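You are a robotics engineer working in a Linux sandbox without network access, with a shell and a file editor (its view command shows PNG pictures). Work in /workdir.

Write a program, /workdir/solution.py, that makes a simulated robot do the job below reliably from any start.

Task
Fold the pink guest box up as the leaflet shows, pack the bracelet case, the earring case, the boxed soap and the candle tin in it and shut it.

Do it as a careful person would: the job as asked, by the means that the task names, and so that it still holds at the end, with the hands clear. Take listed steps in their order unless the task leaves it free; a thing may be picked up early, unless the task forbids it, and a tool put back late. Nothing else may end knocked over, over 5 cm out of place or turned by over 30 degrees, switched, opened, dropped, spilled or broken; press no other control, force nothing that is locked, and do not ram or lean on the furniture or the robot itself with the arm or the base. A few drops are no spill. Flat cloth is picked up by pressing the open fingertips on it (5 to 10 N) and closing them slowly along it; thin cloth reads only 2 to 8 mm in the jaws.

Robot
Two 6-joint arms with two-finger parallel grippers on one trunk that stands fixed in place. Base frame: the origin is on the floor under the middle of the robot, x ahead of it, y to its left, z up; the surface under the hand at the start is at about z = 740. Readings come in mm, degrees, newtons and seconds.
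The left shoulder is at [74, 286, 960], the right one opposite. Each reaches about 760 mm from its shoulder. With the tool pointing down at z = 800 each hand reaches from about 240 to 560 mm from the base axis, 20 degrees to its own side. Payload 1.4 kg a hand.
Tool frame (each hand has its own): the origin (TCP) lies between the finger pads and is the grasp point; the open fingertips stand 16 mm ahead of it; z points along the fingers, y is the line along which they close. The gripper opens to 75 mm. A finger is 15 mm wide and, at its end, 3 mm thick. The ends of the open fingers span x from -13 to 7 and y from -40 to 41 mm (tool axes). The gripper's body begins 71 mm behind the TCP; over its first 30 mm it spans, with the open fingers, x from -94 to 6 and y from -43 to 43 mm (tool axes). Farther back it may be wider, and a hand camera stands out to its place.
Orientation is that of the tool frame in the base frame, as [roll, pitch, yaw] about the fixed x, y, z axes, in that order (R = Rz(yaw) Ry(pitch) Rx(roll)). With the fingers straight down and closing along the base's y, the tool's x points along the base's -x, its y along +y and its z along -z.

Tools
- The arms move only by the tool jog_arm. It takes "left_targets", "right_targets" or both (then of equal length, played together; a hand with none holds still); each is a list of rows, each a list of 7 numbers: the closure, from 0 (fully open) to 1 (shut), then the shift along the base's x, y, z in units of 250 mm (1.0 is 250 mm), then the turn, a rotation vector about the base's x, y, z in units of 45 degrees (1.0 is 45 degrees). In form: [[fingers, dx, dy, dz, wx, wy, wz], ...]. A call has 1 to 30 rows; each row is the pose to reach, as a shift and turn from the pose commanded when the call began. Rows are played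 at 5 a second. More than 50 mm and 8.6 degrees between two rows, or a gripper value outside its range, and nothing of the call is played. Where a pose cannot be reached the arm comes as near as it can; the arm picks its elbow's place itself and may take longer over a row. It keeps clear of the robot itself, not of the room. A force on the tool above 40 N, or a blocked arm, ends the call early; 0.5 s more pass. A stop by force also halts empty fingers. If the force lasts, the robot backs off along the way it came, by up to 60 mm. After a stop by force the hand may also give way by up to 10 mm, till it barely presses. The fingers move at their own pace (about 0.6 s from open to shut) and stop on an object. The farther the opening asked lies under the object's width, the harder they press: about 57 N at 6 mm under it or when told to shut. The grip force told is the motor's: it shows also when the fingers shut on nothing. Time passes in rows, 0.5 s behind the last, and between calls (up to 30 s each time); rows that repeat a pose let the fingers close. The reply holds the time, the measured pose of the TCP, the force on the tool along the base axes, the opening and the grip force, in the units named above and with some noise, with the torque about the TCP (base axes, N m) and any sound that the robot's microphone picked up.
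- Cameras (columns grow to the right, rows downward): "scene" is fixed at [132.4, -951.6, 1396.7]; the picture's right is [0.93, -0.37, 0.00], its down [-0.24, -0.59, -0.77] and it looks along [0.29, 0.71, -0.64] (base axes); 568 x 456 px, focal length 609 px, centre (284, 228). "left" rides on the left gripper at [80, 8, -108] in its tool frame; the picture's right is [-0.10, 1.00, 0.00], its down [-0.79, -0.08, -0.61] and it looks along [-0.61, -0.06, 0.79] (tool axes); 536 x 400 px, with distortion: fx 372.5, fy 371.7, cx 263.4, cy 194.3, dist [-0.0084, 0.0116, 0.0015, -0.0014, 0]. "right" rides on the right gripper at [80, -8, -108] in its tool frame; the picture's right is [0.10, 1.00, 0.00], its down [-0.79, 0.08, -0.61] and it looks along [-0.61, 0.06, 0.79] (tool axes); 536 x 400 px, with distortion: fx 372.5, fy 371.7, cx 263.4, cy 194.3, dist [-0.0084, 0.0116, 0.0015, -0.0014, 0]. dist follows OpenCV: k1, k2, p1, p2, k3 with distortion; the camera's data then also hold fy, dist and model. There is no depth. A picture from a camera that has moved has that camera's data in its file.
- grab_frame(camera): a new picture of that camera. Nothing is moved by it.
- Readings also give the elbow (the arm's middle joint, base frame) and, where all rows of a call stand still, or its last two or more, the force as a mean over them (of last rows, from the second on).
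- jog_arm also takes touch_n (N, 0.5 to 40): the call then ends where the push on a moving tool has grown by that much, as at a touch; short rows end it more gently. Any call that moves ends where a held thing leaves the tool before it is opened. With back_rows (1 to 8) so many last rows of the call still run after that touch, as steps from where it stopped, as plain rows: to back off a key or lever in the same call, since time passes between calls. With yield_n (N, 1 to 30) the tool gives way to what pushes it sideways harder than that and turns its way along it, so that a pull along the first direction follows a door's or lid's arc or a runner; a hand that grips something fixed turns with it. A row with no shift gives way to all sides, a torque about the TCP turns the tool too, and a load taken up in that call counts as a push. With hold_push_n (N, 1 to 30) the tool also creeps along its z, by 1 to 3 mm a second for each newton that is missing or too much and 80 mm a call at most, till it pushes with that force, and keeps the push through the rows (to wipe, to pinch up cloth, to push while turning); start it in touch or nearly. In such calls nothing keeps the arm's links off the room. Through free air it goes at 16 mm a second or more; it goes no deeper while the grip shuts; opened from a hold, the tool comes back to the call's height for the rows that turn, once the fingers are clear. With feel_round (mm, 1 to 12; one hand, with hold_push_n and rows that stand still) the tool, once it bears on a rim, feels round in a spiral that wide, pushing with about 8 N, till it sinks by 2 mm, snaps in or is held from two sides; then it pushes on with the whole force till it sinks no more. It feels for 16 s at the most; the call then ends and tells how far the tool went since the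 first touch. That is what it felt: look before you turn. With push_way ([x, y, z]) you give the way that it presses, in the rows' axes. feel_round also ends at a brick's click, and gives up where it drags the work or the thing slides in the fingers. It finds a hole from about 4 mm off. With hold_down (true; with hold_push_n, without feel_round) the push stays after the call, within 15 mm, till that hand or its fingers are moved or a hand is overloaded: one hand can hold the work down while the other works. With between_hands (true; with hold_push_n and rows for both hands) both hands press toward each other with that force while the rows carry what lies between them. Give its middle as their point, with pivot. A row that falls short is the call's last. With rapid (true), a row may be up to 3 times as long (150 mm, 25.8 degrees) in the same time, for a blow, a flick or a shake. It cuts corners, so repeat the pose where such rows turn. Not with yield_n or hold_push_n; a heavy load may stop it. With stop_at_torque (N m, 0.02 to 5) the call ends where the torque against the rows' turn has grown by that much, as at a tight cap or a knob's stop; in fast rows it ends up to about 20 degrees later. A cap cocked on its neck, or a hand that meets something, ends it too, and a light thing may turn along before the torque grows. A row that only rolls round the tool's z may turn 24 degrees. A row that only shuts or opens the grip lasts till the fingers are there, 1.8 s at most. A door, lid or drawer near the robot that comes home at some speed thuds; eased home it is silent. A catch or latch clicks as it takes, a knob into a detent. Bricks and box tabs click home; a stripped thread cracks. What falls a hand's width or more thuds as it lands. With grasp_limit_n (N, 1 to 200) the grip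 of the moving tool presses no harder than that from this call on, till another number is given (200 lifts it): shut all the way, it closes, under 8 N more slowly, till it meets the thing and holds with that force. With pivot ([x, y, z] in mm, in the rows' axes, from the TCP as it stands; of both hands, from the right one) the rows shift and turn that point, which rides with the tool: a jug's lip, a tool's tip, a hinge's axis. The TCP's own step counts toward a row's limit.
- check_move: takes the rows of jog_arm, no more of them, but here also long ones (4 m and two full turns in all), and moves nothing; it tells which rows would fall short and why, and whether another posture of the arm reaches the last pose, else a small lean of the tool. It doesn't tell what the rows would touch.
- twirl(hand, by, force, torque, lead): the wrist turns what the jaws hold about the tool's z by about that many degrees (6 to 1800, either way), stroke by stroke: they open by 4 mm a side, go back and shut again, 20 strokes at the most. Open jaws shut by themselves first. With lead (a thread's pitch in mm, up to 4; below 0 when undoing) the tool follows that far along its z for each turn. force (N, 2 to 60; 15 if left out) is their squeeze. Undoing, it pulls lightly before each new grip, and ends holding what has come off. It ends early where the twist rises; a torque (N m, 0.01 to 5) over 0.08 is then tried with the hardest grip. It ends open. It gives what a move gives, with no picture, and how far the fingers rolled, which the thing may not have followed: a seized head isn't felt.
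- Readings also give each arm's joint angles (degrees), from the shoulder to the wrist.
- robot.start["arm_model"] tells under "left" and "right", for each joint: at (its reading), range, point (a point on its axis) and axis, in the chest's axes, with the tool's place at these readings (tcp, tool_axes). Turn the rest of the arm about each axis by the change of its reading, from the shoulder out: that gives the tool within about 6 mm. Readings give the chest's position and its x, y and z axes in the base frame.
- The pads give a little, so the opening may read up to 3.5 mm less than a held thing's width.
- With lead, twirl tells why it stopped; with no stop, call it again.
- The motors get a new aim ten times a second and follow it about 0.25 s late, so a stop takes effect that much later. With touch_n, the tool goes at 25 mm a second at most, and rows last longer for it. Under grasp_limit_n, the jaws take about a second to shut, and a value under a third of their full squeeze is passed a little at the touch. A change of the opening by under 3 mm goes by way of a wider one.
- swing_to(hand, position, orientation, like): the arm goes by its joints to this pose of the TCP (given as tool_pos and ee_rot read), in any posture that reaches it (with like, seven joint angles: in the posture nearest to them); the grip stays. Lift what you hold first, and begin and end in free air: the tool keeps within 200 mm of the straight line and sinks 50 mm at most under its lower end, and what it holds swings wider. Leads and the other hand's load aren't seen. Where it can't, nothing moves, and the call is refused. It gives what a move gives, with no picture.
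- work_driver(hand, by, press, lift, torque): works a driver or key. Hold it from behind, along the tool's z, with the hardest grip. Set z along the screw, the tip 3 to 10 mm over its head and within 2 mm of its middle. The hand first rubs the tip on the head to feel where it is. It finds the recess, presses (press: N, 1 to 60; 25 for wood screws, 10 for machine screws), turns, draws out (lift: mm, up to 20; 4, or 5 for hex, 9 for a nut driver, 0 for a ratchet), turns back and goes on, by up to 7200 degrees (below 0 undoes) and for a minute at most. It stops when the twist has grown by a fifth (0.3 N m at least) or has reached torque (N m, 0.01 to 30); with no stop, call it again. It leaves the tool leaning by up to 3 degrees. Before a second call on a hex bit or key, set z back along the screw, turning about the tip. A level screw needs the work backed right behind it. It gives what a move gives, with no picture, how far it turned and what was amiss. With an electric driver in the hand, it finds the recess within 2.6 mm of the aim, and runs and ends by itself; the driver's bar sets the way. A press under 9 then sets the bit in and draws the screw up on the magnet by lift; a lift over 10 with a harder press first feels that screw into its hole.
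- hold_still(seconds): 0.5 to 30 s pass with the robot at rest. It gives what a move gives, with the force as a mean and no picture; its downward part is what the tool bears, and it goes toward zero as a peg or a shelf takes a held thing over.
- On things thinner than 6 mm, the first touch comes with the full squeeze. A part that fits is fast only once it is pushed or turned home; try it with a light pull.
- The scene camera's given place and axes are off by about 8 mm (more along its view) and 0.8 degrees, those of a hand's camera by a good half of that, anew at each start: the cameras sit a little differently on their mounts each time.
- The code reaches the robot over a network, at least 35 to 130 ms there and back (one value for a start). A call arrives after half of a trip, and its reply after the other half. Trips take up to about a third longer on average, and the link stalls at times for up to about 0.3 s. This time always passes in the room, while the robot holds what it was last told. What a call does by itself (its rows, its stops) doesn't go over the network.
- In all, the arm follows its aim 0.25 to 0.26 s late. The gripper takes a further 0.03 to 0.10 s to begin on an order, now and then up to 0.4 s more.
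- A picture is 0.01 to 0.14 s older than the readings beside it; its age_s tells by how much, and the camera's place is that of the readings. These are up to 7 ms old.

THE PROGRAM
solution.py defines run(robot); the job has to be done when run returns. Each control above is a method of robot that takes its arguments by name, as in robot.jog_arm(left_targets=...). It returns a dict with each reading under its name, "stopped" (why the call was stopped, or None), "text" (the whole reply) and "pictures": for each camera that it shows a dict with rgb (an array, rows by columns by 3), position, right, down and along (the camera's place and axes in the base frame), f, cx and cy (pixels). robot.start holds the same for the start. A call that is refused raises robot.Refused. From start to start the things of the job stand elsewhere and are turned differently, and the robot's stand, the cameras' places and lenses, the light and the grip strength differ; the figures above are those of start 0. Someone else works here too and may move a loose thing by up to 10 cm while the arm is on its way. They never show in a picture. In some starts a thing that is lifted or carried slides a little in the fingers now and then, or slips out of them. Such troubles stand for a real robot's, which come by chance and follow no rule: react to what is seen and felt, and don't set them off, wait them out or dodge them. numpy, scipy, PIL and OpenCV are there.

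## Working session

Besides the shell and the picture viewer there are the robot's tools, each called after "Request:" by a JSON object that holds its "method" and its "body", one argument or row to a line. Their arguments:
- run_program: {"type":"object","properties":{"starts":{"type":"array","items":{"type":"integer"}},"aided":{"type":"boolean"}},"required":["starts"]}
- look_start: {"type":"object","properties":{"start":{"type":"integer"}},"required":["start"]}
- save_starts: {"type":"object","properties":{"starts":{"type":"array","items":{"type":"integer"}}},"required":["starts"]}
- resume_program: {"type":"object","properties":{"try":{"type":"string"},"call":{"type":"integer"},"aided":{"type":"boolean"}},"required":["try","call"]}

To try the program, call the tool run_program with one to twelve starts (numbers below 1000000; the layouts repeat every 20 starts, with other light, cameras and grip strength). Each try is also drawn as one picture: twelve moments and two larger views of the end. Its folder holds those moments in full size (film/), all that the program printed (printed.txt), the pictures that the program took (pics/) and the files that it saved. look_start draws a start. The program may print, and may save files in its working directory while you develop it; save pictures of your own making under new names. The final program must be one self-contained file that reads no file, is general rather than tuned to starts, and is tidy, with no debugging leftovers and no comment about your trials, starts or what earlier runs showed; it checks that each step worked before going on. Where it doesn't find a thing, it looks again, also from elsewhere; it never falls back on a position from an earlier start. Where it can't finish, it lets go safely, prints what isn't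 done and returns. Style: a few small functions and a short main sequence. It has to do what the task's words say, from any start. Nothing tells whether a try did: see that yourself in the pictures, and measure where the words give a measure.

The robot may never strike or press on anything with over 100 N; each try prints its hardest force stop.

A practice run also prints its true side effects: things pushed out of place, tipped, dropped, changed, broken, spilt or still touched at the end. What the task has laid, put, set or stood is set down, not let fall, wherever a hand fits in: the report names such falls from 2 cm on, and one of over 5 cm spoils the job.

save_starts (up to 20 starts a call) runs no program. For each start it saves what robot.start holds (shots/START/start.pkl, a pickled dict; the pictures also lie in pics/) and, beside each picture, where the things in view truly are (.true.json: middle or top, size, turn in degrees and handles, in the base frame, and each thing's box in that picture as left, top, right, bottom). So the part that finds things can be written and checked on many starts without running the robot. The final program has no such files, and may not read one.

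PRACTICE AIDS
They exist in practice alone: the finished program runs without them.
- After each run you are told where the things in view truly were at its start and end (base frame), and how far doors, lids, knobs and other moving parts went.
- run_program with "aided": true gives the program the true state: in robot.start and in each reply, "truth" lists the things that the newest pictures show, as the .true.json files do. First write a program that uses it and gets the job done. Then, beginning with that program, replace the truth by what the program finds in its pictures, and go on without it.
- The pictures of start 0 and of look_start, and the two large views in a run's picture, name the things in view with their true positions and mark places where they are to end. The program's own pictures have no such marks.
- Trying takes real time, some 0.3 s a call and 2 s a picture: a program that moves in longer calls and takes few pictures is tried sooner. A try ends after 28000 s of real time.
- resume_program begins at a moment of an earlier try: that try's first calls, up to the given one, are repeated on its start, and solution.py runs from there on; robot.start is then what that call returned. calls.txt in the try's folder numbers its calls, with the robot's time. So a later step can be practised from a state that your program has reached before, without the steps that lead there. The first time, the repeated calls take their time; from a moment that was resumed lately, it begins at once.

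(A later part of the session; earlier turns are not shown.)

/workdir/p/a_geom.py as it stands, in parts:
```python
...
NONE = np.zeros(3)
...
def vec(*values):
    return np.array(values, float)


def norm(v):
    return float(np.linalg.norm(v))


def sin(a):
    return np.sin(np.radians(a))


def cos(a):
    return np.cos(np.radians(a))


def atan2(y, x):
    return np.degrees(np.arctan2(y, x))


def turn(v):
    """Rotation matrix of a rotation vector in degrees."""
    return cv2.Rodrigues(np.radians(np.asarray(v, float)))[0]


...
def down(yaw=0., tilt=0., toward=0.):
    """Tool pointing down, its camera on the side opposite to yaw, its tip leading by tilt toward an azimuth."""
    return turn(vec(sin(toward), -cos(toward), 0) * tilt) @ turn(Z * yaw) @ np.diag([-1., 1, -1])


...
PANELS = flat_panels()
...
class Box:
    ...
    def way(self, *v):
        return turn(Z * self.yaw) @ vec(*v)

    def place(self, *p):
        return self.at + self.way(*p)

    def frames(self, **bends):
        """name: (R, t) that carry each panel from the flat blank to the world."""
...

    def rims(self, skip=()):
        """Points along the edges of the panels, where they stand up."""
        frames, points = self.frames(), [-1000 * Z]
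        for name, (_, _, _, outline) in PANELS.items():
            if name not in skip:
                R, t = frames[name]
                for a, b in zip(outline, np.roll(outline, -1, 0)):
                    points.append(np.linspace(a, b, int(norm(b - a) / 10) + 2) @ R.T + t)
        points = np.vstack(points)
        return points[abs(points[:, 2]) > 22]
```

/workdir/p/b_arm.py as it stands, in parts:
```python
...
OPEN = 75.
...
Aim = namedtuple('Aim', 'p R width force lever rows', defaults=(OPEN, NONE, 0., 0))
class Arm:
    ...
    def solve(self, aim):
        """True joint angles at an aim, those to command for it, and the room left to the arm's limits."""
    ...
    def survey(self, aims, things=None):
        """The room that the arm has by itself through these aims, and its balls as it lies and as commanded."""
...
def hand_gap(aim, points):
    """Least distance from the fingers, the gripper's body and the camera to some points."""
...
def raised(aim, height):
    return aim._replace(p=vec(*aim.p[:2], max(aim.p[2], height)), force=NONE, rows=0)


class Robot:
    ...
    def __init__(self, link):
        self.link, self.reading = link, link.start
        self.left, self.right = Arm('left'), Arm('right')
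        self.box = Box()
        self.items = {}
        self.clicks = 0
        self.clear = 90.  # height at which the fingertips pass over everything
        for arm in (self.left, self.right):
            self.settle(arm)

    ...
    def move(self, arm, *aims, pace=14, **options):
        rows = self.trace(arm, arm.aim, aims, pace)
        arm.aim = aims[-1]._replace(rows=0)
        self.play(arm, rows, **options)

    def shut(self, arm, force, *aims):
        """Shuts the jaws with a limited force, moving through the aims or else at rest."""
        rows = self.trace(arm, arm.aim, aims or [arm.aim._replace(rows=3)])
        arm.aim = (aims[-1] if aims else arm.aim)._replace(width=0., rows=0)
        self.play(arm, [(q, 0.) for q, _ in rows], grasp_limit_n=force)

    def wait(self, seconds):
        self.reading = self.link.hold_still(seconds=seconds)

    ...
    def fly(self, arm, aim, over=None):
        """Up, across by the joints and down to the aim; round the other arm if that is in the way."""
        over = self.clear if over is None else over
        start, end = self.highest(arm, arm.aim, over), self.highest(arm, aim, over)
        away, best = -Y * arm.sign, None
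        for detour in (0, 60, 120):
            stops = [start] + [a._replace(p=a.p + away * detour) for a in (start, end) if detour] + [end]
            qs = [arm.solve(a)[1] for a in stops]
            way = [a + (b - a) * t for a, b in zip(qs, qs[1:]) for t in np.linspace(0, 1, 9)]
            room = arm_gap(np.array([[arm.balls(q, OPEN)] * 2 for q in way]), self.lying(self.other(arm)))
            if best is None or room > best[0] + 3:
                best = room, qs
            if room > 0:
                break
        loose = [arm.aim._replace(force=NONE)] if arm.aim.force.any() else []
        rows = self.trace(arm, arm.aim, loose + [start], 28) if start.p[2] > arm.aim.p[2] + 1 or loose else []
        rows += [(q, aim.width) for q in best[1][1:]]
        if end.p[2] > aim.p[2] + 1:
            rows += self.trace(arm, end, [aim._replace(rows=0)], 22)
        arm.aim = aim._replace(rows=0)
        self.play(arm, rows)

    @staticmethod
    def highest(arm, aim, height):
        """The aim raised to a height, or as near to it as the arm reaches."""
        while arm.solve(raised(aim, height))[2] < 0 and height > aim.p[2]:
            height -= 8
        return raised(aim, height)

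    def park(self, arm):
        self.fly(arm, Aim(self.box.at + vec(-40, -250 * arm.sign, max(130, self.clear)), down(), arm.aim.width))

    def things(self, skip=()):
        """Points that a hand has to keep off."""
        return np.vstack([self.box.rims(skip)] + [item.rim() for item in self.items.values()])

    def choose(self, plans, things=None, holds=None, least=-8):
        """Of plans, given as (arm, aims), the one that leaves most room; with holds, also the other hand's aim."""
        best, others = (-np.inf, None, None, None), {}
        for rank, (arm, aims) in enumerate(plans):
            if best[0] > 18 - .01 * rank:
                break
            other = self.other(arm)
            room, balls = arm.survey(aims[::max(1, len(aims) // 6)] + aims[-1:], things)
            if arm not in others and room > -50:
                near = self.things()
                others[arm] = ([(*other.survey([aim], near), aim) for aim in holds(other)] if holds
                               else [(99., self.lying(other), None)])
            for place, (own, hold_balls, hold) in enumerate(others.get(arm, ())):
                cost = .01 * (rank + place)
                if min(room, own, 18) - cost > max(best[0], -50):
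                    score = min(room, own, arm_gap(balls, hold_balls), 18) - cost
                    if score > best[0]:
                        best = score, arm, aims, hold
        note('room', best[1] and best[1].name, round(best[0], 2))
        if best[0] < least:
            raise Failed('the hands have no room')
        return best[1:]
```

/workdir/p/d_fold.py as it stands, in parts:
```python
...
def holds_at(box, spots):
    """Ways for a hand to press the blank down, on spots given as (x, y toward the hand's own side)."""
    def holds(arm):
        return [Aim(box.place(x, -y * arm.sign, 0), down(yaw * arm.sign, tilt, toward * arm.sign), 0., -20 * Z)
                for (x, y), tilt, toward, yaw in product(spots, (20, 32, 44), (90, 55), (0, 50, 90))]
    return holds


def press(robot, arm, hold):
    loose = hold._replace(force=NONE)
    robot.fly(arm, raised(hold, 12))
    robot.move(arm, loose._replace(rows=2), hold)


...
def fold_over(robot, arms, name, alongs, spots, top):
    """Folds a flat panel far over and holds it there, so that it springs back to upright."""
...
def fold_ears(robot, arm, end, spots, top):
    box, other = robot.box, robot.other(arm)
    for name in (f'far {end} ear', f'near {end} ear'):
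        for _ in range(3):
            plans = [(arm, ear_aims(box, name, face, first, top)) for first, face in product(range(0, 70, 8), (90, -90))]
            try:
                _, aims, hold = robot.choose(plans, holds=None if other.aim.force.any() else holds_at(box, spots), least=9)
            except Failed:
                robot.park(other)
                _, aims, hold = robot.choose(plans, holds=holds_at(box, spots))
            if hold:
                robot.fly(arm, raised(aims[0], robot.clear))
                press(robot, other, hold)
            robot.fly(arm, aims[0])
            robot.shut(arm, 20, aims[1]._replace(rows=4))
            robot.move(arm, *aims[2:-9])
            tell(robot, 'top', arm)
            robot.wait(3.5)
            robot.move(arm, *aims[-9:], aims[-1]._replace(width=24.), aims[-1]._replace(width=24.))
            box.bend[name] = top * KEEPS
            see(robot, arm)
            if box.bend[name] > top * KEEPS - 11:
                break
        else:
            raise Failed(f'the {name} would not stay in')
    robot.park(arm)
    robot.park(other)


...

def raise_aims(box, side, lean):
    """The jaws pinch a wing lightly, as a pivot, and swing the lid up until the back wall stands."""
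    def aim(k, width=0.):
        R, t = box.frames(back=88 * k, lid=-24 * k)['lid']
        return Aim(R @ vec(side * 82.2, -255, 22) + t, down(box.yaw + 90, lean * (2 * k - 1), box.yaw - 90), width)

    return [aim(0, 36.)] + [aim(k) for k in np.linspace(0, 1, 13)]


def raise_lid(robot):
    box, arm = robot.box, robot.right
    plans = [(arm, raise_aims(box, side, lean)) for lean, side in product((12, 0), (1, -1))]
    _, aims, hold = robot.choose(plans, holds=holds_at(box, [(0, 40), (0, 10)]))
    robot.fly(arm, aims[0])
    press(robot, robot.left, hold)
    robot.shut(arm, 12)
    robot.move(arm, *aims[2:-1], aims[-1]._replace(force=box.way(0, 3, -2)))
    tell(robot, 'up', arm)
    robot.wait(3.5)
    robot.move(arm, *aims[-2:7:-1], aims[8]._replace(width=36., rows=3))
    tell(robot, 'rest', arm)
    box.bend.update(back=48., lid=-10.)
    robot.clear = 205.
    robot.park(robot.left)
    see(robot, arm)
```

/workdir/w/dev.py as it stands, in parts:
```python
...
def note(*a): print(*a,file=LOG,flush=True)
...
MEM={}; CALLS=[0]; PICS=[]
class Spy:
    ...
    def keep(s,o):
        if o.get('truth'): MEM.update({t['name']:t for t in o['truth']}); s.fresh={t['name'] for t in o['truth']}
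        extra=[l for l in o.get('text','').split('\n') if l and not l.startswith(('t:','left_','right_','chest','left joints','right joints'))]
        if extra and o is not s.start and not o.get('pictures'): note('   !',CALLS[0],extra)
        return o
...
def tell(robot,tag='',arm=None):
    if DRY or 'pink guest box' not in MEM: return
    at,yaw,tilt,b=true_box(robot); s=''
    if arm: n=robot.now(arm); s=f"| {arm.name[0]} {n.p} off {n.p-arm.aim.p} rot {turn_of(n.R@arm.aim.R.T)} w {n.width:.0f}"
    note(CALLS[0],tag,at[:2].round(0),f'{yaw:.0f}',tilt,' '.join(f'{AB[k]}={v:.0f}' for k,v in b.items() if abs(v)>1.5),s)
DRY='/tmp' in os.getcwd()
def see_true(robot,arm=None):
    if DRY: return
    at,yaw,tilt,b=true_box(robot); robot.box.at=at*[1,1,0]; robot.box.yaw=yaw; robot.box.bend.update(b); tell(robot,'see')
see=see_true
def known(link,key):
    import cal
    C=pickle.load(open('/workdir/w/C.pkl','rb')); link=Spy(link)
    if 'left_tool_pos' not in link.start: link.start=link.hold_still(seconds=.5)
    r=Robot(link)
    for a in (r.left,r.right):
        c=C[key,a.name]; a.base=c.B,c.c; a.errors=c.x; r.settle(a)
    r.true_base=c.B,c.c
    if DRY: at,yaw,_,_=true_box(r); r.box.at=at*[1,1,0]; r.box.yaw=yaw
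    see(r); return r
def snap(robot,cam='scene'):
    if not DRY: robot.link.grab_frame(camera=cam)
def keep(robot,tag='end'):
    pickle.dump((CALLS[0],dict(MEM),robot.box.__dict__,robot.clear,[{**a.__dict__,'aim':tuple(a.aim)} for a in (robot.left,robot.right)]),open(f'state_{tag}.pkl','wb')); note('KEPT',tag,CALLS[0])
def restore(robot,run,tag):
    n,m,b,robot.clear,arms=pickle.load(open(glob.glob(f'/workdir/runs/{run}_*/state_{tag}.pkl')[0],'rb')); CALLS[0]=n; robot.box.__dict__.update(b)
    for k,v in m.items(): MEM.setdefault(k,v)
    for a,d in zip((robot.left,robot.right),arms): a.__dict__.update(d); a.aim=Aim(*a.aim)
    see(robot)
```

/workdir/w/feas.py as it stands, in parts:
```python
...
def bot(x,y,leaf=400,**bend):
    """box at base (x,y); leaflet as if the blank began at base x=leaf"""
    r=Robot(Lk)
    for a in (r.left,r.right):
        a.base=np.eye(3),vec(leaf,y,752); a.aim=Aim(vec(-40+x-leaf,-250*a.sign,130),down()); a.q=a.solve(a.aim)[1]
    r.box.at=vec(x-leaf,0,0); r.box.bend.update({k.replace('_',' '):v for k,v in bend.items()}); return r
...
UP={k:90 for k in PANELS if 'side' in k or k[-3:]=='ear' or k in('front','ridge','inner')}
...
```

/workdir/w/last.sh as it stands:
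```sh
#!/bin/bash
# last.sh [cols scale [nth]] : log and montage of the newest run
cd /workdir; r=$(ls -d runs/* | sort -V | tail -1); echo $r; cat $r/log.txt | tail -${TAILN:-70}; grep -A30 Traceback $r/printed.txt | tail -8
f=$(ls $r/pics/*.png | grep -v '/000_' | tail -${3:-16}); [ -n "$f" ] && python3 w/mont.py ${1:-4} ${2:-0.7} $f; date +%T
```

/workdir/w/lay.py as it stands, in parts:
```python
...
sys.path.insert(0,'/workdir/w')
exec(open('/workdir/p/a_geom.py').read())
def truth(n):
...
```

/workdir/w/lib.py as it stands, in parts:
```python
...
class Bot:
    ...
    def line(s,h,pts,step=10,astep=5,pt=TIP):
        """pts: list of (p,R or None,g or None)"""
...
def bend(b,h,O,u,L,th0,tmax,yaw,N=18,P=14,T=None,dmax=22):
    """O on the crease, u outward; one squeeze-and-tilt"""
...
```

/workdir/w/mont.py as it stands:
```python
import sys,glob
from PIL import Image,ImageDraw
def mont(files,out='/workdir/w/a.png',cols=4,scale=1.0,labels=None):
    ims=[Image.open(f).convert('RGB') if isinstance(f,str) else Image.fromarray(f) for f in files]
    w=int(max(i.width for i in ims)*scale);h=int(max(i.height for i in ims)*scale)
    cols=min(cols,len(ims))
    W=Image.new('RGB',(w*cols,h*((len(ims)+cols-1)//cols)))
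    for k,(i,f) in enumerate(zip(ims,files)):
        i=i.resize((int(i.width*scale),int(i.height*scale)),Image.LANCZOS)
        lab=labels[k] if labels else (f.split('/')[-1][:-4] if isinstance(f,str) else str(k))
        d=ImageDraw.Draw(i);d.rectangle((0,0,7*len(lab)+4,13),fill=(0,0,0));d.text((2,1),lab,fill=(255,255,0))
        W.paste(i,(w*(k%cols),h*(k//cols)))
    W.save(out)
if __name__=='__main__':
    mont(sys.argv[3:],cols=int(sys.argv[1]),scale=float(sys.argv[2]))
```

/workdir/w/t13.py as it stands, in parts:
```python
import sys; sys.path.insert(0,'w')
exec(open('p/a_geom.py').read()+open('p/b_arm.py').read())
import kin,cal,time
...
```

View /workdir/w/a.png

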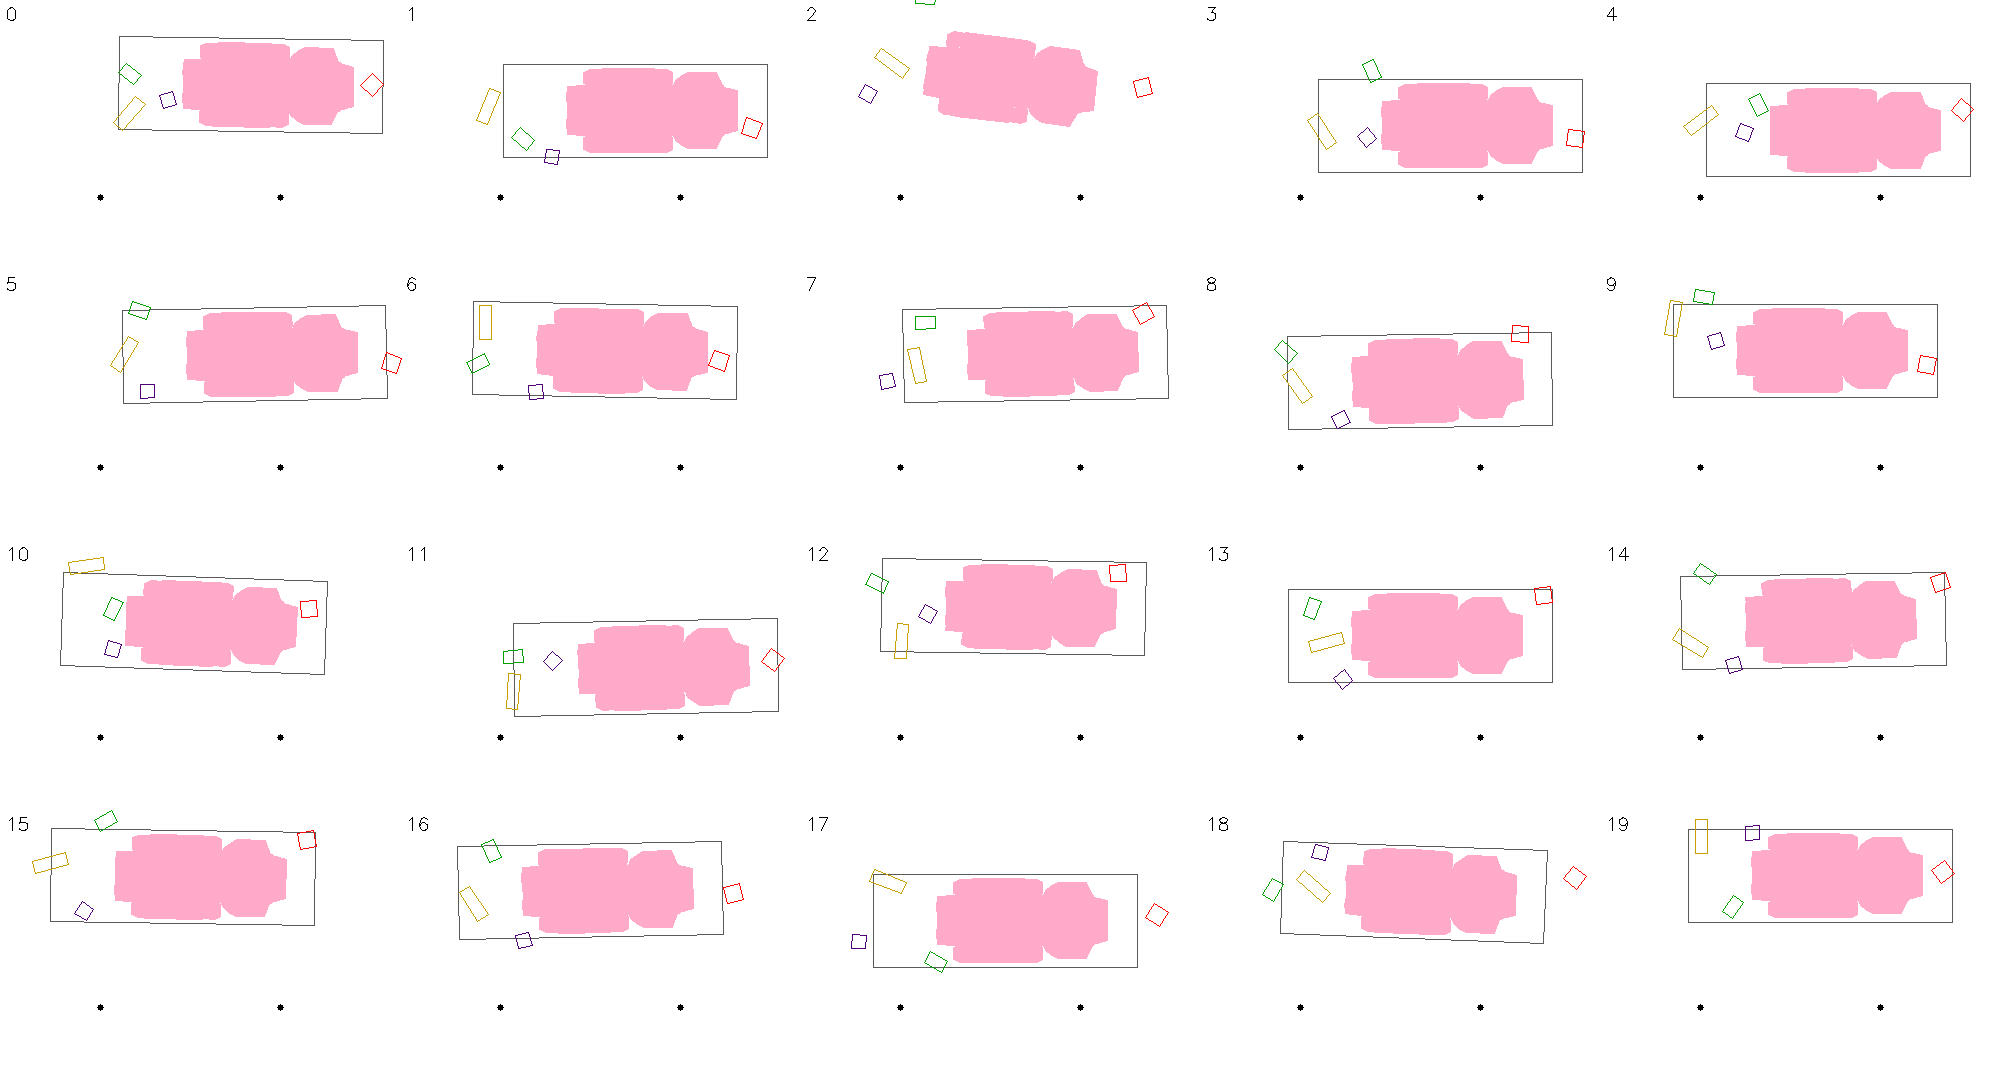

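```bash
cd /workdir; python3 - <<'E'
s=open('p/a_geom.py').read()
s=s.replace('''    def rims(self, skip=()):''','''    def point(self, name, *p, **bends):
        """Where a point of the flat blank has come to."""
        R, t = self.frames(**bends)[name]
        return R @ vec(*p) + t

    def rims(self, skip=()):''')
s+='''

class Item:
    """One of the things to pack: its middle, and its axes along its length, width and height."""

    def __init__(self, name, size, place):
        self.name, self.size, self.place = name, vec(*size), place
        self.at, self.R = None, np.eye(3)
        self.round = 'tin' in name

    def outline(self):
        if self.round:
            return np.array([(cos(a), sin(a), 0) for a in range(0, 360, 20)]) * self.size / 2
        return np.array([(1, 1, 0), (-1, 1, 0), (-1, -1, 0), (1, -1, 0)]) * self.size / 2

    def rim(self):
        if self.at is None:
            return np.zeros((0, 3))
        corners = self.outline()
        ring = np.vstack([np.linspace(a, b, int(norm(b - a) / 8) + 1, endpoint=False)
                          for a, b in zip(corners, np.roll(corners, -1, 0))])
        return np.vstack([ring * k + Z * self.size[2] / 2 for k in (1, .5)]) @ self.R.T + self.at


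def things_to_pack():
    """The items with their sizes and their places (x, y, turn) on the floor of the box."""
    return [Item('bracelet case', (115, 40, 22), (0, 44, 0)), Item('earring case', (46, 46, 26), (-41, -8, 0)),
            Item('boxed soap', (65, 42, 22), (-12, -61, 0)), Item('candle tin', (54, 54, 26), (45, -16, 0))]
'''
open('p/a_geom.py','w').write(s)
s=open('p/b_arm.py').read()
s=s.replace("self.items = {}","self.items = things_to_pack()")
s=s.replace("        self.clear = 90.  # height at which the fingertips pass over everything\n","")
s=s.replace("over = self.clear if over is None else over","over = self.clearance(arm.aim.p, aim.p) if over is None else over")
s=s.replace("max(130, self.clear)","max(130, self.things()[:, 2].max() + 35)")
s=s.replace('''    @staticmethod
    def highest''','''    def clearance(self, a, b):
        """The height at which a hand passes over all that lies between two places."""
        points = self.things()
        near = np.linalg.norm(points[:, None, :2] - np.linspace(a, b, 9)[:, :2], axis=2).min(1) < 110
        return points[near, 2].max(initial=30) + 36

    @staticmethod
    def highest''')
s=s.replace("[item.rim() for item in self.items.values()]","[item.rim() for item in self.items if item not in skip]")
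open('p/b_arm.py','w').write(s)
s=open('p/d_fold.py').read()
s=s.replace("raised(aims[0], robot.clear)","raised(aims[0], 90)")
a=s.index("def raise_aims")
s=s[:a]+'''def raise_aims(box, side, lean):
    """The jaws pinch a wing lightly, as a pivot, and swing the lid up until the back wall stands."""
    def aim(k, width=0.):
        R = down(box.yaw + 90, lean * (2 * k - 1), box.yaw - 90)
        return Aim(box.point('lid', side * 82.2, -255, 34, back=88 * k, lid=-6 * k) + R[:, 2] * 12, R, width)

    return [aim(0, 36.)] + [aim(k) for k in np.linspace(0, 1, 13)]


def raise_lid(robot):
    box, arm = robot.box, robot.right
    plans = [(arm, raise_aims(box, side, lean)) for lean, side in product((15, 8), (1, -1))]
    _, aims, hold = robot.choose(plans, holds=holds_at(box, [(0, 20), (0, 50)]))
    robot.fly(arm, aims[0])
    press(robot, robot.left, hold)
    robot.shut(arm, 12)
    robot.move(arm, *aims[2:-1], aims[-1]._replace(force=box.way(0, 2, 0)))
    tell(robot, 'up', arm)
    robot.wait(3.5)
    robot.move(arm, *aims[-2:6:-1], aims[7]._replace(width=30., rows=5))
    tell(robot, 'rest', arm)
    box.bend.update(back=38., lid=0.)
    robot.park(robot.left)
    see(robot, arm)
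'''
open('p/d_fold.py','w').write(s)
open('p/e_pack.py','w').write('''

# ---------------------------------------------------------------- packing

def heading(R):
    return atan2(R[1, 0], R[0, 0])


def grip_aim(item, at, yaw, spin, lean, clearance):
    """The jaws across an item that stands at a place, the hand leaning about their closing line."""
    return Aim(at - 5 * Z, down(yaw + spin, lean, yaw + spin), min(OPEN, item.size[1] + clearance))


def shift_item(robot, item, goals):
    """Picks an item up and sets it down at one of the goals, given as (middle, yaw)."""
    spins = range(0, 360, 30 if item.round else 90 if item.size[0] == item.size[1] else 180)
    plans = []
    for lean, (at, yaw), spin, again, arm in product((0, 15, -15, 30, -30), goals, spins, spins, (robot.left, robot.right)):
        if arm.sign * (item.at - robot.box.at)[1] < 100:
            plans.append((arm, [grip_aim(item, item.at, heading(item.R), spin, lean, 26),
                                grip_aim(item, at, yaw, again, lean, 7)]))
    arm, (pick, put), _ = robot.choose(plans, robot.things([item]), enough=7)
    robot.fly(arm, pick._replace(p=pick.p + 30 * Z))
    robot.move(arm, pick, pick._replace(rows=1))
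    tell(robot, 'at', arm)
    robot.shut(arm, 25)
    item.at = None
    held = put._replace(width=0.)
    robot.fly(arm, raised(held, 72))
    tell(robot, 'over', arm)
    robot.move(arm, raised(held, 22), held._replace(force=-3 * Z, rows=4))
    tell(robot, 'down', arm)
    robot.move(arm, put._replace(rows=3), put._replace(rows=1), raised(put, 80))
    see(robot, arm)


def pack(robot, item):
    x, y, yaw = item.place
    shift_item(robot, item, [(robot.box.place(x, y, item.size[2] / 2), robot.box.yaw + yaw)])


# ---------------------------------------------------------------- shutting

def lid_aim(box, slope, x=0., press=0.):
    """The closed fingertips come under the end of the lid, slide toward its hinge and push it over."""
    lid = np.interp(slope, [50, 70, 88, 102, 124, 180], [0, 8, 14, 20, 34, 90])
    reach = np.interp(slope, [62, 86, 135, 157], [150, 55, 55, 90])
    R = down(box.yaw, np.interp(slope, [86, 120], [48, 40]), box.yaw + 90)
    under = box.point('lid', x, -318, -7, back=slope - lid, lid=lid) + R[:, 2] * 25
    on_face = box.point('lid', x, -145 - reach, -5, back=slope - lid, lid=lid)
    share = np.clip((slope - 50) / 12, 0, 1)
    force = np.interp(slope, [45, 90, 135, 157], [0, 1.5, 3, 2]) + press
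    return Aim(under + (on_face - under) * share, R, 0., box.way(0, sin(slope), cos(slope)) * force)


def shut_lid(robot):
    box, left, right = robot.box, robot.left, robot.right
    first, lean = box.bend['back'] + box.bend['lid'], down(box.yaw, 22, box.yaw - 90)

    def guide(y, z, force=NONE):
        return Aim(box.place(0, y, z), lean, 0., force)

    start = lid_aim(box, first - 6)
    robot.fly(right, start._replace(p=start.p - box.way(0, 45, -15)))
    press(robot, left, guide(88, 54, -14 * Z))
    snap(robot)
    robot.move(right, start, *[lid_aim(box, a) for a in np.arange(first, 62, 6)])
    tell(robot, 'under', right); snap(robot)
    robot.move(right, *[lid_aim(box, a) for a in np.arange(62, 90, 6)])
    tell(robot, 'low', right); snap(robot)
    robot.move(right, *[lid_aim(box, a) for a in np.arange(92, 112, 6)], pace=8)
    tell(robot, 'mid', right); snap(robot, 'left')
    robot.move(right, *[lid_aim(box, a) for a in np.arange(116, 130, 6)], pace=8)
    tell(robot, 'over', right); snap(robot, 'left')
    robot.move(left, guide(88, 54), guide(104, 66), guide(129, 80))
    robot.move(right, *[lid_aim(box, a) for a in np.arange(134, 159, 6)], pace=5)
    tell(robot, 'low', right); snap(robot); snap(robot, 'left')
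    robot.move(left, guide(80, 80, box.way(0, -4, 0)), pace=6)
    tell(robot, 'flap in', left); snap(robot, 'left')
    robot.move(right, lid_aim(box, 164, press=1), pace=5)
    tell(robot, 'lid', right)
    robot.move(left, guide(81, 58, box.way(0, -4, 0)), pace=5)
    tell(robot, 'flap down', left); snap(robot, 'left')
    robot.move(right, lid_aim(box, 172, press=9), pace=5)
    tell(robot, 'lid', right); snap(robot, 'left')
    robot.move(left, guide(104, 66))
    robot.move(right, lid_aim(box, 180, press=12), pace=5)
    tell(robot, 'lid', right); snap(robot, 'left')
    robot.move(left, guide(104, 95), guide(68, 95), guide(68, 56), guide(68, 56, -14 * Z))
    tell(robot, 'shut', left)
    robot.wait(4)
    robot.move(right, lid_aim(box, 178, press=-2), raised(lid_aim(box, 180), 120))
    robot.move(left, guide(68, 56), guide(68, 120))
    tell(robot, 'off'); snap(robot, 'left')
    robot.wait(20)
    tell(robot, 'later'); snap(robot); snap(robot, 'left')
''')
s=open('p/b_arm.py').read()
s=s.replace("holds=None, least=-8):","holds=None, least=-8, enough=18):").replace("if best[0] > 18 - .01 * rank:","if best[0] > enough - .01 * rank:").replace("min(room, own, 18)","min(room, own, enough)").replace("hold_balls), 18)","hold_balls), enough)")
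open('p/b_arm.py','w').write(s)
s=open('p/d_fold.py').read()
s=s.replace("robot.fly(arm, raised(hold, 12))","robot.fly(arm, raised(hold, hold.p[2] + 12))")
open('p/d_fold.py','w').write(s)
s=open('w/dev.py').read()
s=s.replace("robot.box.bend.update(b); tell(robot,'see')","robot.box.bend.update(b); true_items(robot); tell(robot,'see')")
s=s.replace("def see_true(","""def true_items(robot):
    B,c=robot.true_base
    for it in robot.items:
        t=MEM.get(it.name)
        if t and (it.name in robot.link.fresh or it.at is None):
            at=B.T@(vec(*t['centre'])-c)
            if it.at is None or norm(at-it.at)>3: note('   ',it.name,(at-robot.box.at)@turn(Z*robot.box.yaw),t['yaw'],t['tilt'])
            it.at=at; it.R=turn(Z*(t['yaw']-atan2(B[1,0],B[0,0])))
def see_true(""")
s=s.replace("r.box.at=at*[1,1,0]; r.box.yaw=yaw\n    see(r)","r.box.at=at*[1,1,0]; r.box.yaw=yaw; true_items(r)\n    see(r)")
s=s.replace("robot.box.__dict__,robot.clear,","robot.box.__dict__,0,").replace("n,m,b,robot.clear,arms=","n,m,b,_,arms=")
open('w/dev.py','w').write(s)
E
cat > solution.py <<'E'
import sys; sys.path.insert(0,'/workdir/w')
from dev import *
def run(link):
    r=known(link,'003_start17'); L,R=r.left,r.right; box=r.box; P=box.place
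    if not DRY:
        restore(r,'037','front')
        _,(a,),_=r.choose([(L,[Aim(P(0,86,54),down(f),0.)]) for f in (-90,90)])
        r.fly(L,raised(a,66)); r.move(L,a._replace(rows=3),a._replace(force=-25*Z,rows=5),a._replace(rows=4),raised(a,70)); r.park(L)
        fold_ears(r,R,'back',[(0,55)],158)
        spots=[(0,-50),(0,-25),(0,0)]
        fold_over(r,[R],'far wing',(0,20,-20),spots,160)
        fold_over(r,[R],'near wing',(0,20,-20),spots,160); keep(r,'wings')
        fold_over(r,[R],'flap',(0,20,-20),spots,115); keep(r,'flap')
    else: box.bend.update({k:90 for k in PANELS if 'side' in k or k[-3:]=='ear' or k in('front','ridge','inner','flap','far wing','near wing')}); box.at=vec(39,8,0); r.park(L); r.park(R)
    raise_lid(r); r.park(R); snap(r); see(r); keep(r,'raised')
    for it in r.items:
        if it.round: r.park(L)
        pack(r,it); snap(r,'right' if it.round else 'left'); see(r)
    r.park(R); snap(r); see(r); keep(r,'packed')
    shut_lid(r)
E
time python3 w/dry.py 17 2>&1 | tail -12; cat /tmp/runs/log.txt
```

```text
dry ok
    bracelet case [130. 368.   8.] 69.0 0
    earring case [-70. 465.   1.] -94.0 0
    boxed soap [-138.  208.    8.] 60.0 0
    candle tin [  18. -529.    1.] 57.0 0
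room right 11.03
KEPT raised 11
room left 7.0
room left 7.0
room left -5.24
room right 6.95
KEPT packed 38
real	0m5.120s
user	0m5.117s
sys	0m0.160s
```

```bash
cd /workdir; cat > /tmp/q.py <<'E'
import sys,os; sys.path.insert(0,'/workdir/w')
from feas import *
r=bot(387,-20,**UP,back=38,flap=70,far_wing=92,near_wing=92)
it=r.items[2]
for lean in (0,15,-15):
  for again in (0,180):
    a=grip_aim(it,r.box.place(-12,-61,11),0,again,lean,7); T=r.things()
    g=[hand_gap(a,p[None]) for p in T]; print(lean,again,r.left.solve(a)[2],r.left.survey([a])[0],min(g),T[np.argmin(g)])
E
python3 /tmp/q.py
```

```text
0 0 16.930717712896467 21.930717712896467 0.49640000000000756 [ 13.3 -86.5  40. ]
0 180 -22.27113956815184 -122.27113956815184 -1.0000000000000178 [-67.5 -86.5  50. ]
15 0 123.40683032444207 78.5290464307815 -1.0000000000000142 [-39.3 -86.5  40. ]
15 180 -38.90408214939433 -138.90408214939433 -1.0000000000000178 [-46.  -86.5  43.3]
-15 0 -116.97279271350317 -216.97279271350317 -1.0000000000000142 [ 13.3 -86.5  30.4]
-15 180 -10.474327574809294 -110.4743275748093 -4.504763986038176 [-98.  -19.6  51.9]
```

Request:
{"method": "resume_program", "body": {
  "try": "037_start17",
  "call": 129,
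  "aided": true
}}

```text
start 17: the program ran to its end; ended at 665 s after 156 calls; force stops 0; side effects: boxed soap was let fall 2 cm into its place; picture: runs/043_start17/film.png
truly, at the start (base frame, mm): pink guest box middle [348.0, -28.0, 750.0], turned 180.0 degrees; bracelet case middle [478.0, 340.0, 760.0], turned 69.0 degrees; pink guest box inside top [348.0, -30.0, 752.0], turned 180.0 degrees; earring case middle [278.0, 437.0, 753.0], turned -94.0 degrees; boxed soap middle [210.0, 180.0, 760.0], turned 60.0 degrees; candle tin middle [366.0, -557.0, 753.0], turned 57.0 degrees; pink guest box inner wall middle [348.0, 149.0, 750.0], turned to 0.0 degrees (shut 90.0, open 0.0); pink guest box wall top middle [348.0, 120.0, 750.0], turned to -0.0 degrees (shut 90.0, open 0.0); pink guest box front wall middle [348.0, 90.0, 750.0], turned to -0.0 degrees (shut 90.0, open 0.0); pink guest box lid flap middle [348.0, -368.0, 750.0], turned to 0.0 degrees (shut 90.0, open 0.0); pink guest box right front ear middle [235.0, 89.0, 750.0], turned to -0.0 degrees (shut 90.0, open 0.0); pink guest box left front ear middle [461.0, 89.0, 750.0], turned to -0.0 degrees (shut 90.0, open 0.0); pink guest box right lid wing middle [245.0, -263.0, 750.0], turned to 0.0 degrees (shut 90.0, open 0.0); pink guest box lid middle [348.0, -260.0, 750.0], turned to 0.0 degrees (shut 90.0, open 0.0); pink guest box right side middle [235.0, -28.0, 750.0], turned to 0.0 degrees (shut 90.0, open 0.0); packing board middle [348.0, -50.0, 744.0], turned -90.0 degrees
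truly, at the end (base frame, mm): pink guest box lid middle [384.0, 0.0, 801.0], turned to 94.2 degrees (shut 90.0, open 0.0); pink guest box wall top middle [382.0, 96.0, 803.0], turned to 92.5 degrees (shut 90.0, open 0.0); pink guest box lid flap middle [382.0, 88.0, 776.0], turned to 85.6 degrees (shut 90.0, open 0.0); pink guest box inner wall middle [382.0, 92.0, 777.0], turned to 86.8 degrees (shut 90.0, open 0.0); pink guest box front wall middle [382.0, 99.0, 777.0], turned to 89.5 degrees (shut 90.0, open 0.0); pink guest box back wall middle [385.0, -85.0, 777.0], turned to 87.7 degrees (shut 90.0, open 0.0); pink guest box left lid wing middle [465.0, 4.0, 780.0], turned to 92.6 degrees (shut 90.0, open 0.0); pink guest box right side middle [298.0, 6.0, 777.0], turned to 91.1 degrees (shut 90.0, open 0.0); pink guest box left side middle [470.0, 9.0, 777.0], turned to 89.7 degrees (shut 90.0, open 0.0); packing board middle [348.0, -50.0, 744.0], turned -90.0 degrees; guest box leaflet middle [669.0, -56.0, 873.0], turned -103.0 degrees
truly, parts that move: pink guest box inner wall turns from 90 (shut) to 0 (open) degrees: 0 at the start, 0 to 98.3 on the way, 86.8 at the end; pink guest box wall top turns from 90 (shut) to 0 (open) degrees: -0 at the start, -0 to 94.1 on the way, 92.5 at the end; pink guest box front wall turns from 90 (shut) to 0 (open) degrees: -0 at the start, -0 to 90.5 on the way, 89.5 at the end; pink guest box lid flap turns from 90 (shut) to 0 (open) degrees: 0 at the start, 0 to 122.8 on the way, 85.6 at the end; pink guest box right front ear turns from 90 (shut) to 0 (open) degrees: -0 at the start, -0 to 89.6 on the way, 89.6 at the end; pink guest box left front ear turns from 90 (shut) to 0 (open) degrees: -0 at the start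, -0 to 89.6 on the way, 89.6 at the end; pink guest box right lid wing turns from 90 (shut) to 0 (open) degrees: 0 at the start, 0 to 161.7 on the way, 89.5 at the end; pink guest box lid turns from 90 (shut) to 0 (open) degrees: 0 at the start, -1.9 to 94.2 on the way, 94.2 at the end
```

```bash
cd /workdir; TAILN=62 w/last.sh 5 0.6 20 | sed 's/Sn=9. Sf=9. //; s/F=90 T=9. I=.. //'
```

```text
runs/043_start17
room right 18.0
194 top [37.  1.] 2 0 Ebn=92 Ebf=90 Wn=94 Wf=95 P=5 
195 held [37.  1.] 2 0 Ebn=92 Ebf=90 Wn=94 Wf=95 P=5 | r [  46.26 -305.62    1.11] off [ -2.01  15.18 -15.22] rot [ 4.35 -0.02 -0.19] w 4
196 see [37.  1.] 2 0 Ebn=92 Ebf=90 Wn=94 Wf=95 P=5 
room right 18.0
200 top [37.  9.] 2 0 Ebn=91 Ebf=90 Wn=94 Wf=93 P=35 
201 held [37.  9.] 2 0 Sn=91 Ebn=91 Ebf=90 Wn=94 Wf=93 P=22 | r [  48.16 -311.06    2.08] off [ -0.11  10.66 -14.1 ] rot [ 3.29 -0.64 -0.18] w 10
202 see [37.  9.] 2 0 Ebn=91 Ebf=90 Wn=94 Wf=93 P=22 
room right 17.97
206 top [37.  9.] 2 0 Ebn=91 Ebf=90 I=86 Wn=94 Wf=93 P=121 | r [  45.54 -252.64   31.48] off [-0.76  4.75 -0.47] rot [ 1.3  -0.09  1.09] w 75
207 held [37.  9.] 2 0 Ebn=91 Ebf=90 I=86 Wn=94 Wf=93 P=122 
209 see [37.  9.] 2 0 Ebn=91 Ebf=90 Wn=94 Wf=93 P=70 
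KEPT flap 209
room right 13.37
214 up [37.  9.] 2 0 Ebn=91 B=81 L=4 Wn=89 P=70 | r [-43.06 -69.97 151.99] off [-0.54 -0.84 -1.86] rot [-0.22  0.26  0.46] w 3
216 rest [37.  9.] 2 0 Ebn=91 Ebf=90 Wn=90 P=70 | r [ -39.64 -182.7   122.3 ] off [-1.11  0.8  -0.25] rot [0.   0.16 1.05] w 30
217 see [37.  9.] 2 0 Sn=91 Ebn=91 Ebf=90 F=90 T=93 B=29 Wn=90 Wf=93 P=70 
219 see [37.  9.] 2 0 Ebn=91 Ebf=90 B=29 Wn=90 Wf=93 P=70 
KEPT raised 219
room left 7.0
221 at [37.  9.] 2 0 Ebn=91 Ebf=90 B=29 Wn=90 Wf=93 P=70 | l [131.85 365.9    6.66] off [ 1.85 -2.1   3.66] rot [-0.1  -0.31 -0.37] w 66
223 over [37.  9.] 2 0 Ebn=91 Ebf=90 Wn=90 P=70 | l [36.17 52.67 73.65] off [ 0.71 -0.31  1.65] rot [ 0.03 -0.19  0.23] w 39
224 down [37.  9.] 2 0 Ebn=91 Ebf=90 Wn=90 P=70 | l [35.84 54.36  6.91] off [0.38 1.38 0.91] rot [0.16 0.13 0.22] w 39
    bracelet case [ 1.5  42.97 11.  ] 2.0 0
225 see [37.  9.] 2 0 Ebn=91 Ebf=90 Wn=90 P=70 
226 see [37.  9.] 2 0 Ebn=91 Wn=90 P=70 
room left 6.78
228 at [37.  9.] 2 0 Ebn=91 Ebf=90 B=29 Wn=90 Wf=93 P=70 | l [-68.06 464.33  -2.86] off [ 1.94 -0.67  1.14] rot [ 0.24 -0.24 -0.19] w 72
230 over [37.  9.] 2 0 Sn=91 Ebn=91 Ebf=90 B=29 Wn=90 P=70 | l [-3.52 -0.98 74.65] off [ 0.18 -0.55  2.65] rot [-0.07 -0.14 -0.44] w 45
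231 down [37.  9.] 2 0 Sn=91 Ebn=91 Ebf=90 B=29 Wn=90 P=70 | l [-4.67  0.15  8.37] off [-0.98  0.58  0.37] rot [ 0.1   0.15 -0.14] w 45
    earring case [-43.22  -5.5   13.  ] -88.0 0
232 see [37.  9.] 2 0 Sn=89 Ebn=91 Ebf=90 B=29 Wn=90 P=70 
233 see [37.  9.] 2 0 Sn=89 Sf=90 Ebn=91 Ebf=90 T=93 I=87 B=29 Wn=90 P=70 
room left -5.35
235 at [37.  9.] 2 0 Sn=89 Ebn=91 Ebf=90 T=93 I=87 B=29 Wn=90 Wf=93 P=70 | l [-137.89  208.19    2.75] off [ 0.11  0.19 -0.25] rot [ 0.21 -0.18 -0.43] w 68
238 over [37.  9.] 2 0 Ebn=91 Ebf=90 T=93 B=29 Wn=90 P=70 | l [ 27.41 -51.15  71.19] off [ 0.28  1.23 -0.81] rot [-0.23  0.7   0.6 ] w 42
239 down [37.  9.] 2 4 Ebn=87 Ebf=90 T=93 I=87 B=21 Wn=90 P=70 | l [ 31.97 -58.19  38.74] off [ 4.83 -5.81 32.74] rot [-1.05 -2.45  0.43] w 42
    boxed soap [-10.1  -62.83  11.  ] 176.0 0
240 see [37.  9.] 1 0 Ebn=92 Ebf=90 T=93 I=87 B=24 Wn=90 P=70 
241 see [37.  9.] 1 0 Ebn=92 Ebf=90 T=93 I=87 B=24 Wn=90 P=70 
room right 5.56
244 at [37.  9.] 1 0 Sn=91 Efn=90 Eff=90 P=70 | r [  17.72 -529.61   -0.47] off [-0.28 -0.61  3.53] rot [-0.29 -0.25  0.86] w 74
246 over [37.  9.] 1 0 Eff=90 Ebn=92 Ebf=90 B=24 | r [82.34 -6.1  74.1 ] off [0.07 0.11 2.1 ] rot [-0.03  0.13  1.13] w 52
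247 down [37.  9.] 1 0 Eff=90 Ebn=92 Ebf=90 B=24 | r [ 76.83 -10.42   6.78] off [-5.44 -4.21 -1.22] rot [-0.71  1.18  0.83] w 52
    candle tin [ 39.7 -17.7  13. ] 2.0 0
248 see [37.  9.] 1 0 Eff=90 Ebn=92 Ebf=90 B=24 
249 see [37.  9.] 1 0 Eff=90 Ebn=92 Ebf=90 B=24 
251 see [37.  9.] 1 0 Efn=90 Ebn=92 B=24 L=-2 Wn=90 Wf=93 P=70 
KEPT packed 251
256 under [37.  9.] 1 0 Sf=90 Efn=90 Eff=90 L=2 Wn=90 Wf=93 P=70 | r [  40.16 -196.12  165.85] off [-0.39 -1.65 -2.05] rot [-0.43 -0.45  0.63] w 0
258 low [37.  9.] 1 0 Efn=90 Eff=90 B=77 L=6 Wn=90 Wf=93 P=69 | r [  40.15 -105.38  109.53] off [1.15 0.4  5.42] rot [ 0.26 -1.15  0.37] w 0
260 mid [37.  9.] 1 0 Efn=90 Eff=90 Ebn=92 B=90 L=12 Wn=90 Wf=93 | r [ 37.26 -72.06 105.  ] off [-1.15 -0.35  0.44] rot [ 0.4  -0.53  0.68] w 0
262 over [37.  9.] 1 0 Ebn=92 Ebf=90 B=90 L=32 Wf=93 P=69 | r [ 36.95 -53.92  98.11] off [-1.1  -2.55  0.76] rot [-0.27 -0.67  0.65] w 0
265 low [36. 35.] 1 0 Ebn=92 Ebf=90 B=90 L=56 Wf=93 P=69 | r [35.04 -8.91 84.18] off [-2.13 -8.63 -4.56] rot [-1.54 -0.16  0.24] w 0
268 flap in [36. 35.] 1 0 Ebf=90 B=90 L=53 Wn=90 Wf=93 P=121 | l [35.02 85.14 80.68] off [-0.58 -3.84  0.68] rot [-0.64  0.09 -0.04] w 0
270 lid [36. 35.] 1 0 Ebf=90 B=90 L=54 Wn=90 Wf=93 P=123 | r [34.93 -9.08 84.58] off [ -2.17 -12.22   4.66] rot [-1.54  0.38 -0.17] w 0
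271 flap down [36. 35.] 1 0 Ebf=90 B=88 L=62 Wn=90 Wf=93 P=121 | l [34.77 87.57 67.66] off [-0.82 -2.41  9.66] rot [-0.58  0.23  0.04] w 0
273 lid [36. 35.] 1 0 Sn=91 Ebf=90 B=90 L=60 Wn=90 Wf=93 P=118 | r [35.12 -6.53 76.66] off [ -1.93 -12.76   8.94] rot [-1.14  0.3  -0.12] w 0
276 lid [36. 35.] 1 0 Ebf=90 B=90 L=92 Wn=90 Wf=93 P=88 | r [34.45 -2.14 48.02] off [-2.58 -9.74 -7.18] rot [-2.66 -0.13  0.23] w 0
278 shut [36. 35.] 1 0 Ebf=90 B=90 L=92 Wn=90 Wf=93 | l [34.01 85.2  45.73] off [ -1.81   8.21 -10.27] rot [2.22 0.49 0.21] w 0
281 off [36. 35.] 1 0 Ebf=90 B=88 L=94 Wn=90 Wf=93 
283 later [36. 35.] 1 0 Ebf=90 B=88 L=94 Wn=90 Wf=93 P=86 
20:19:38
```

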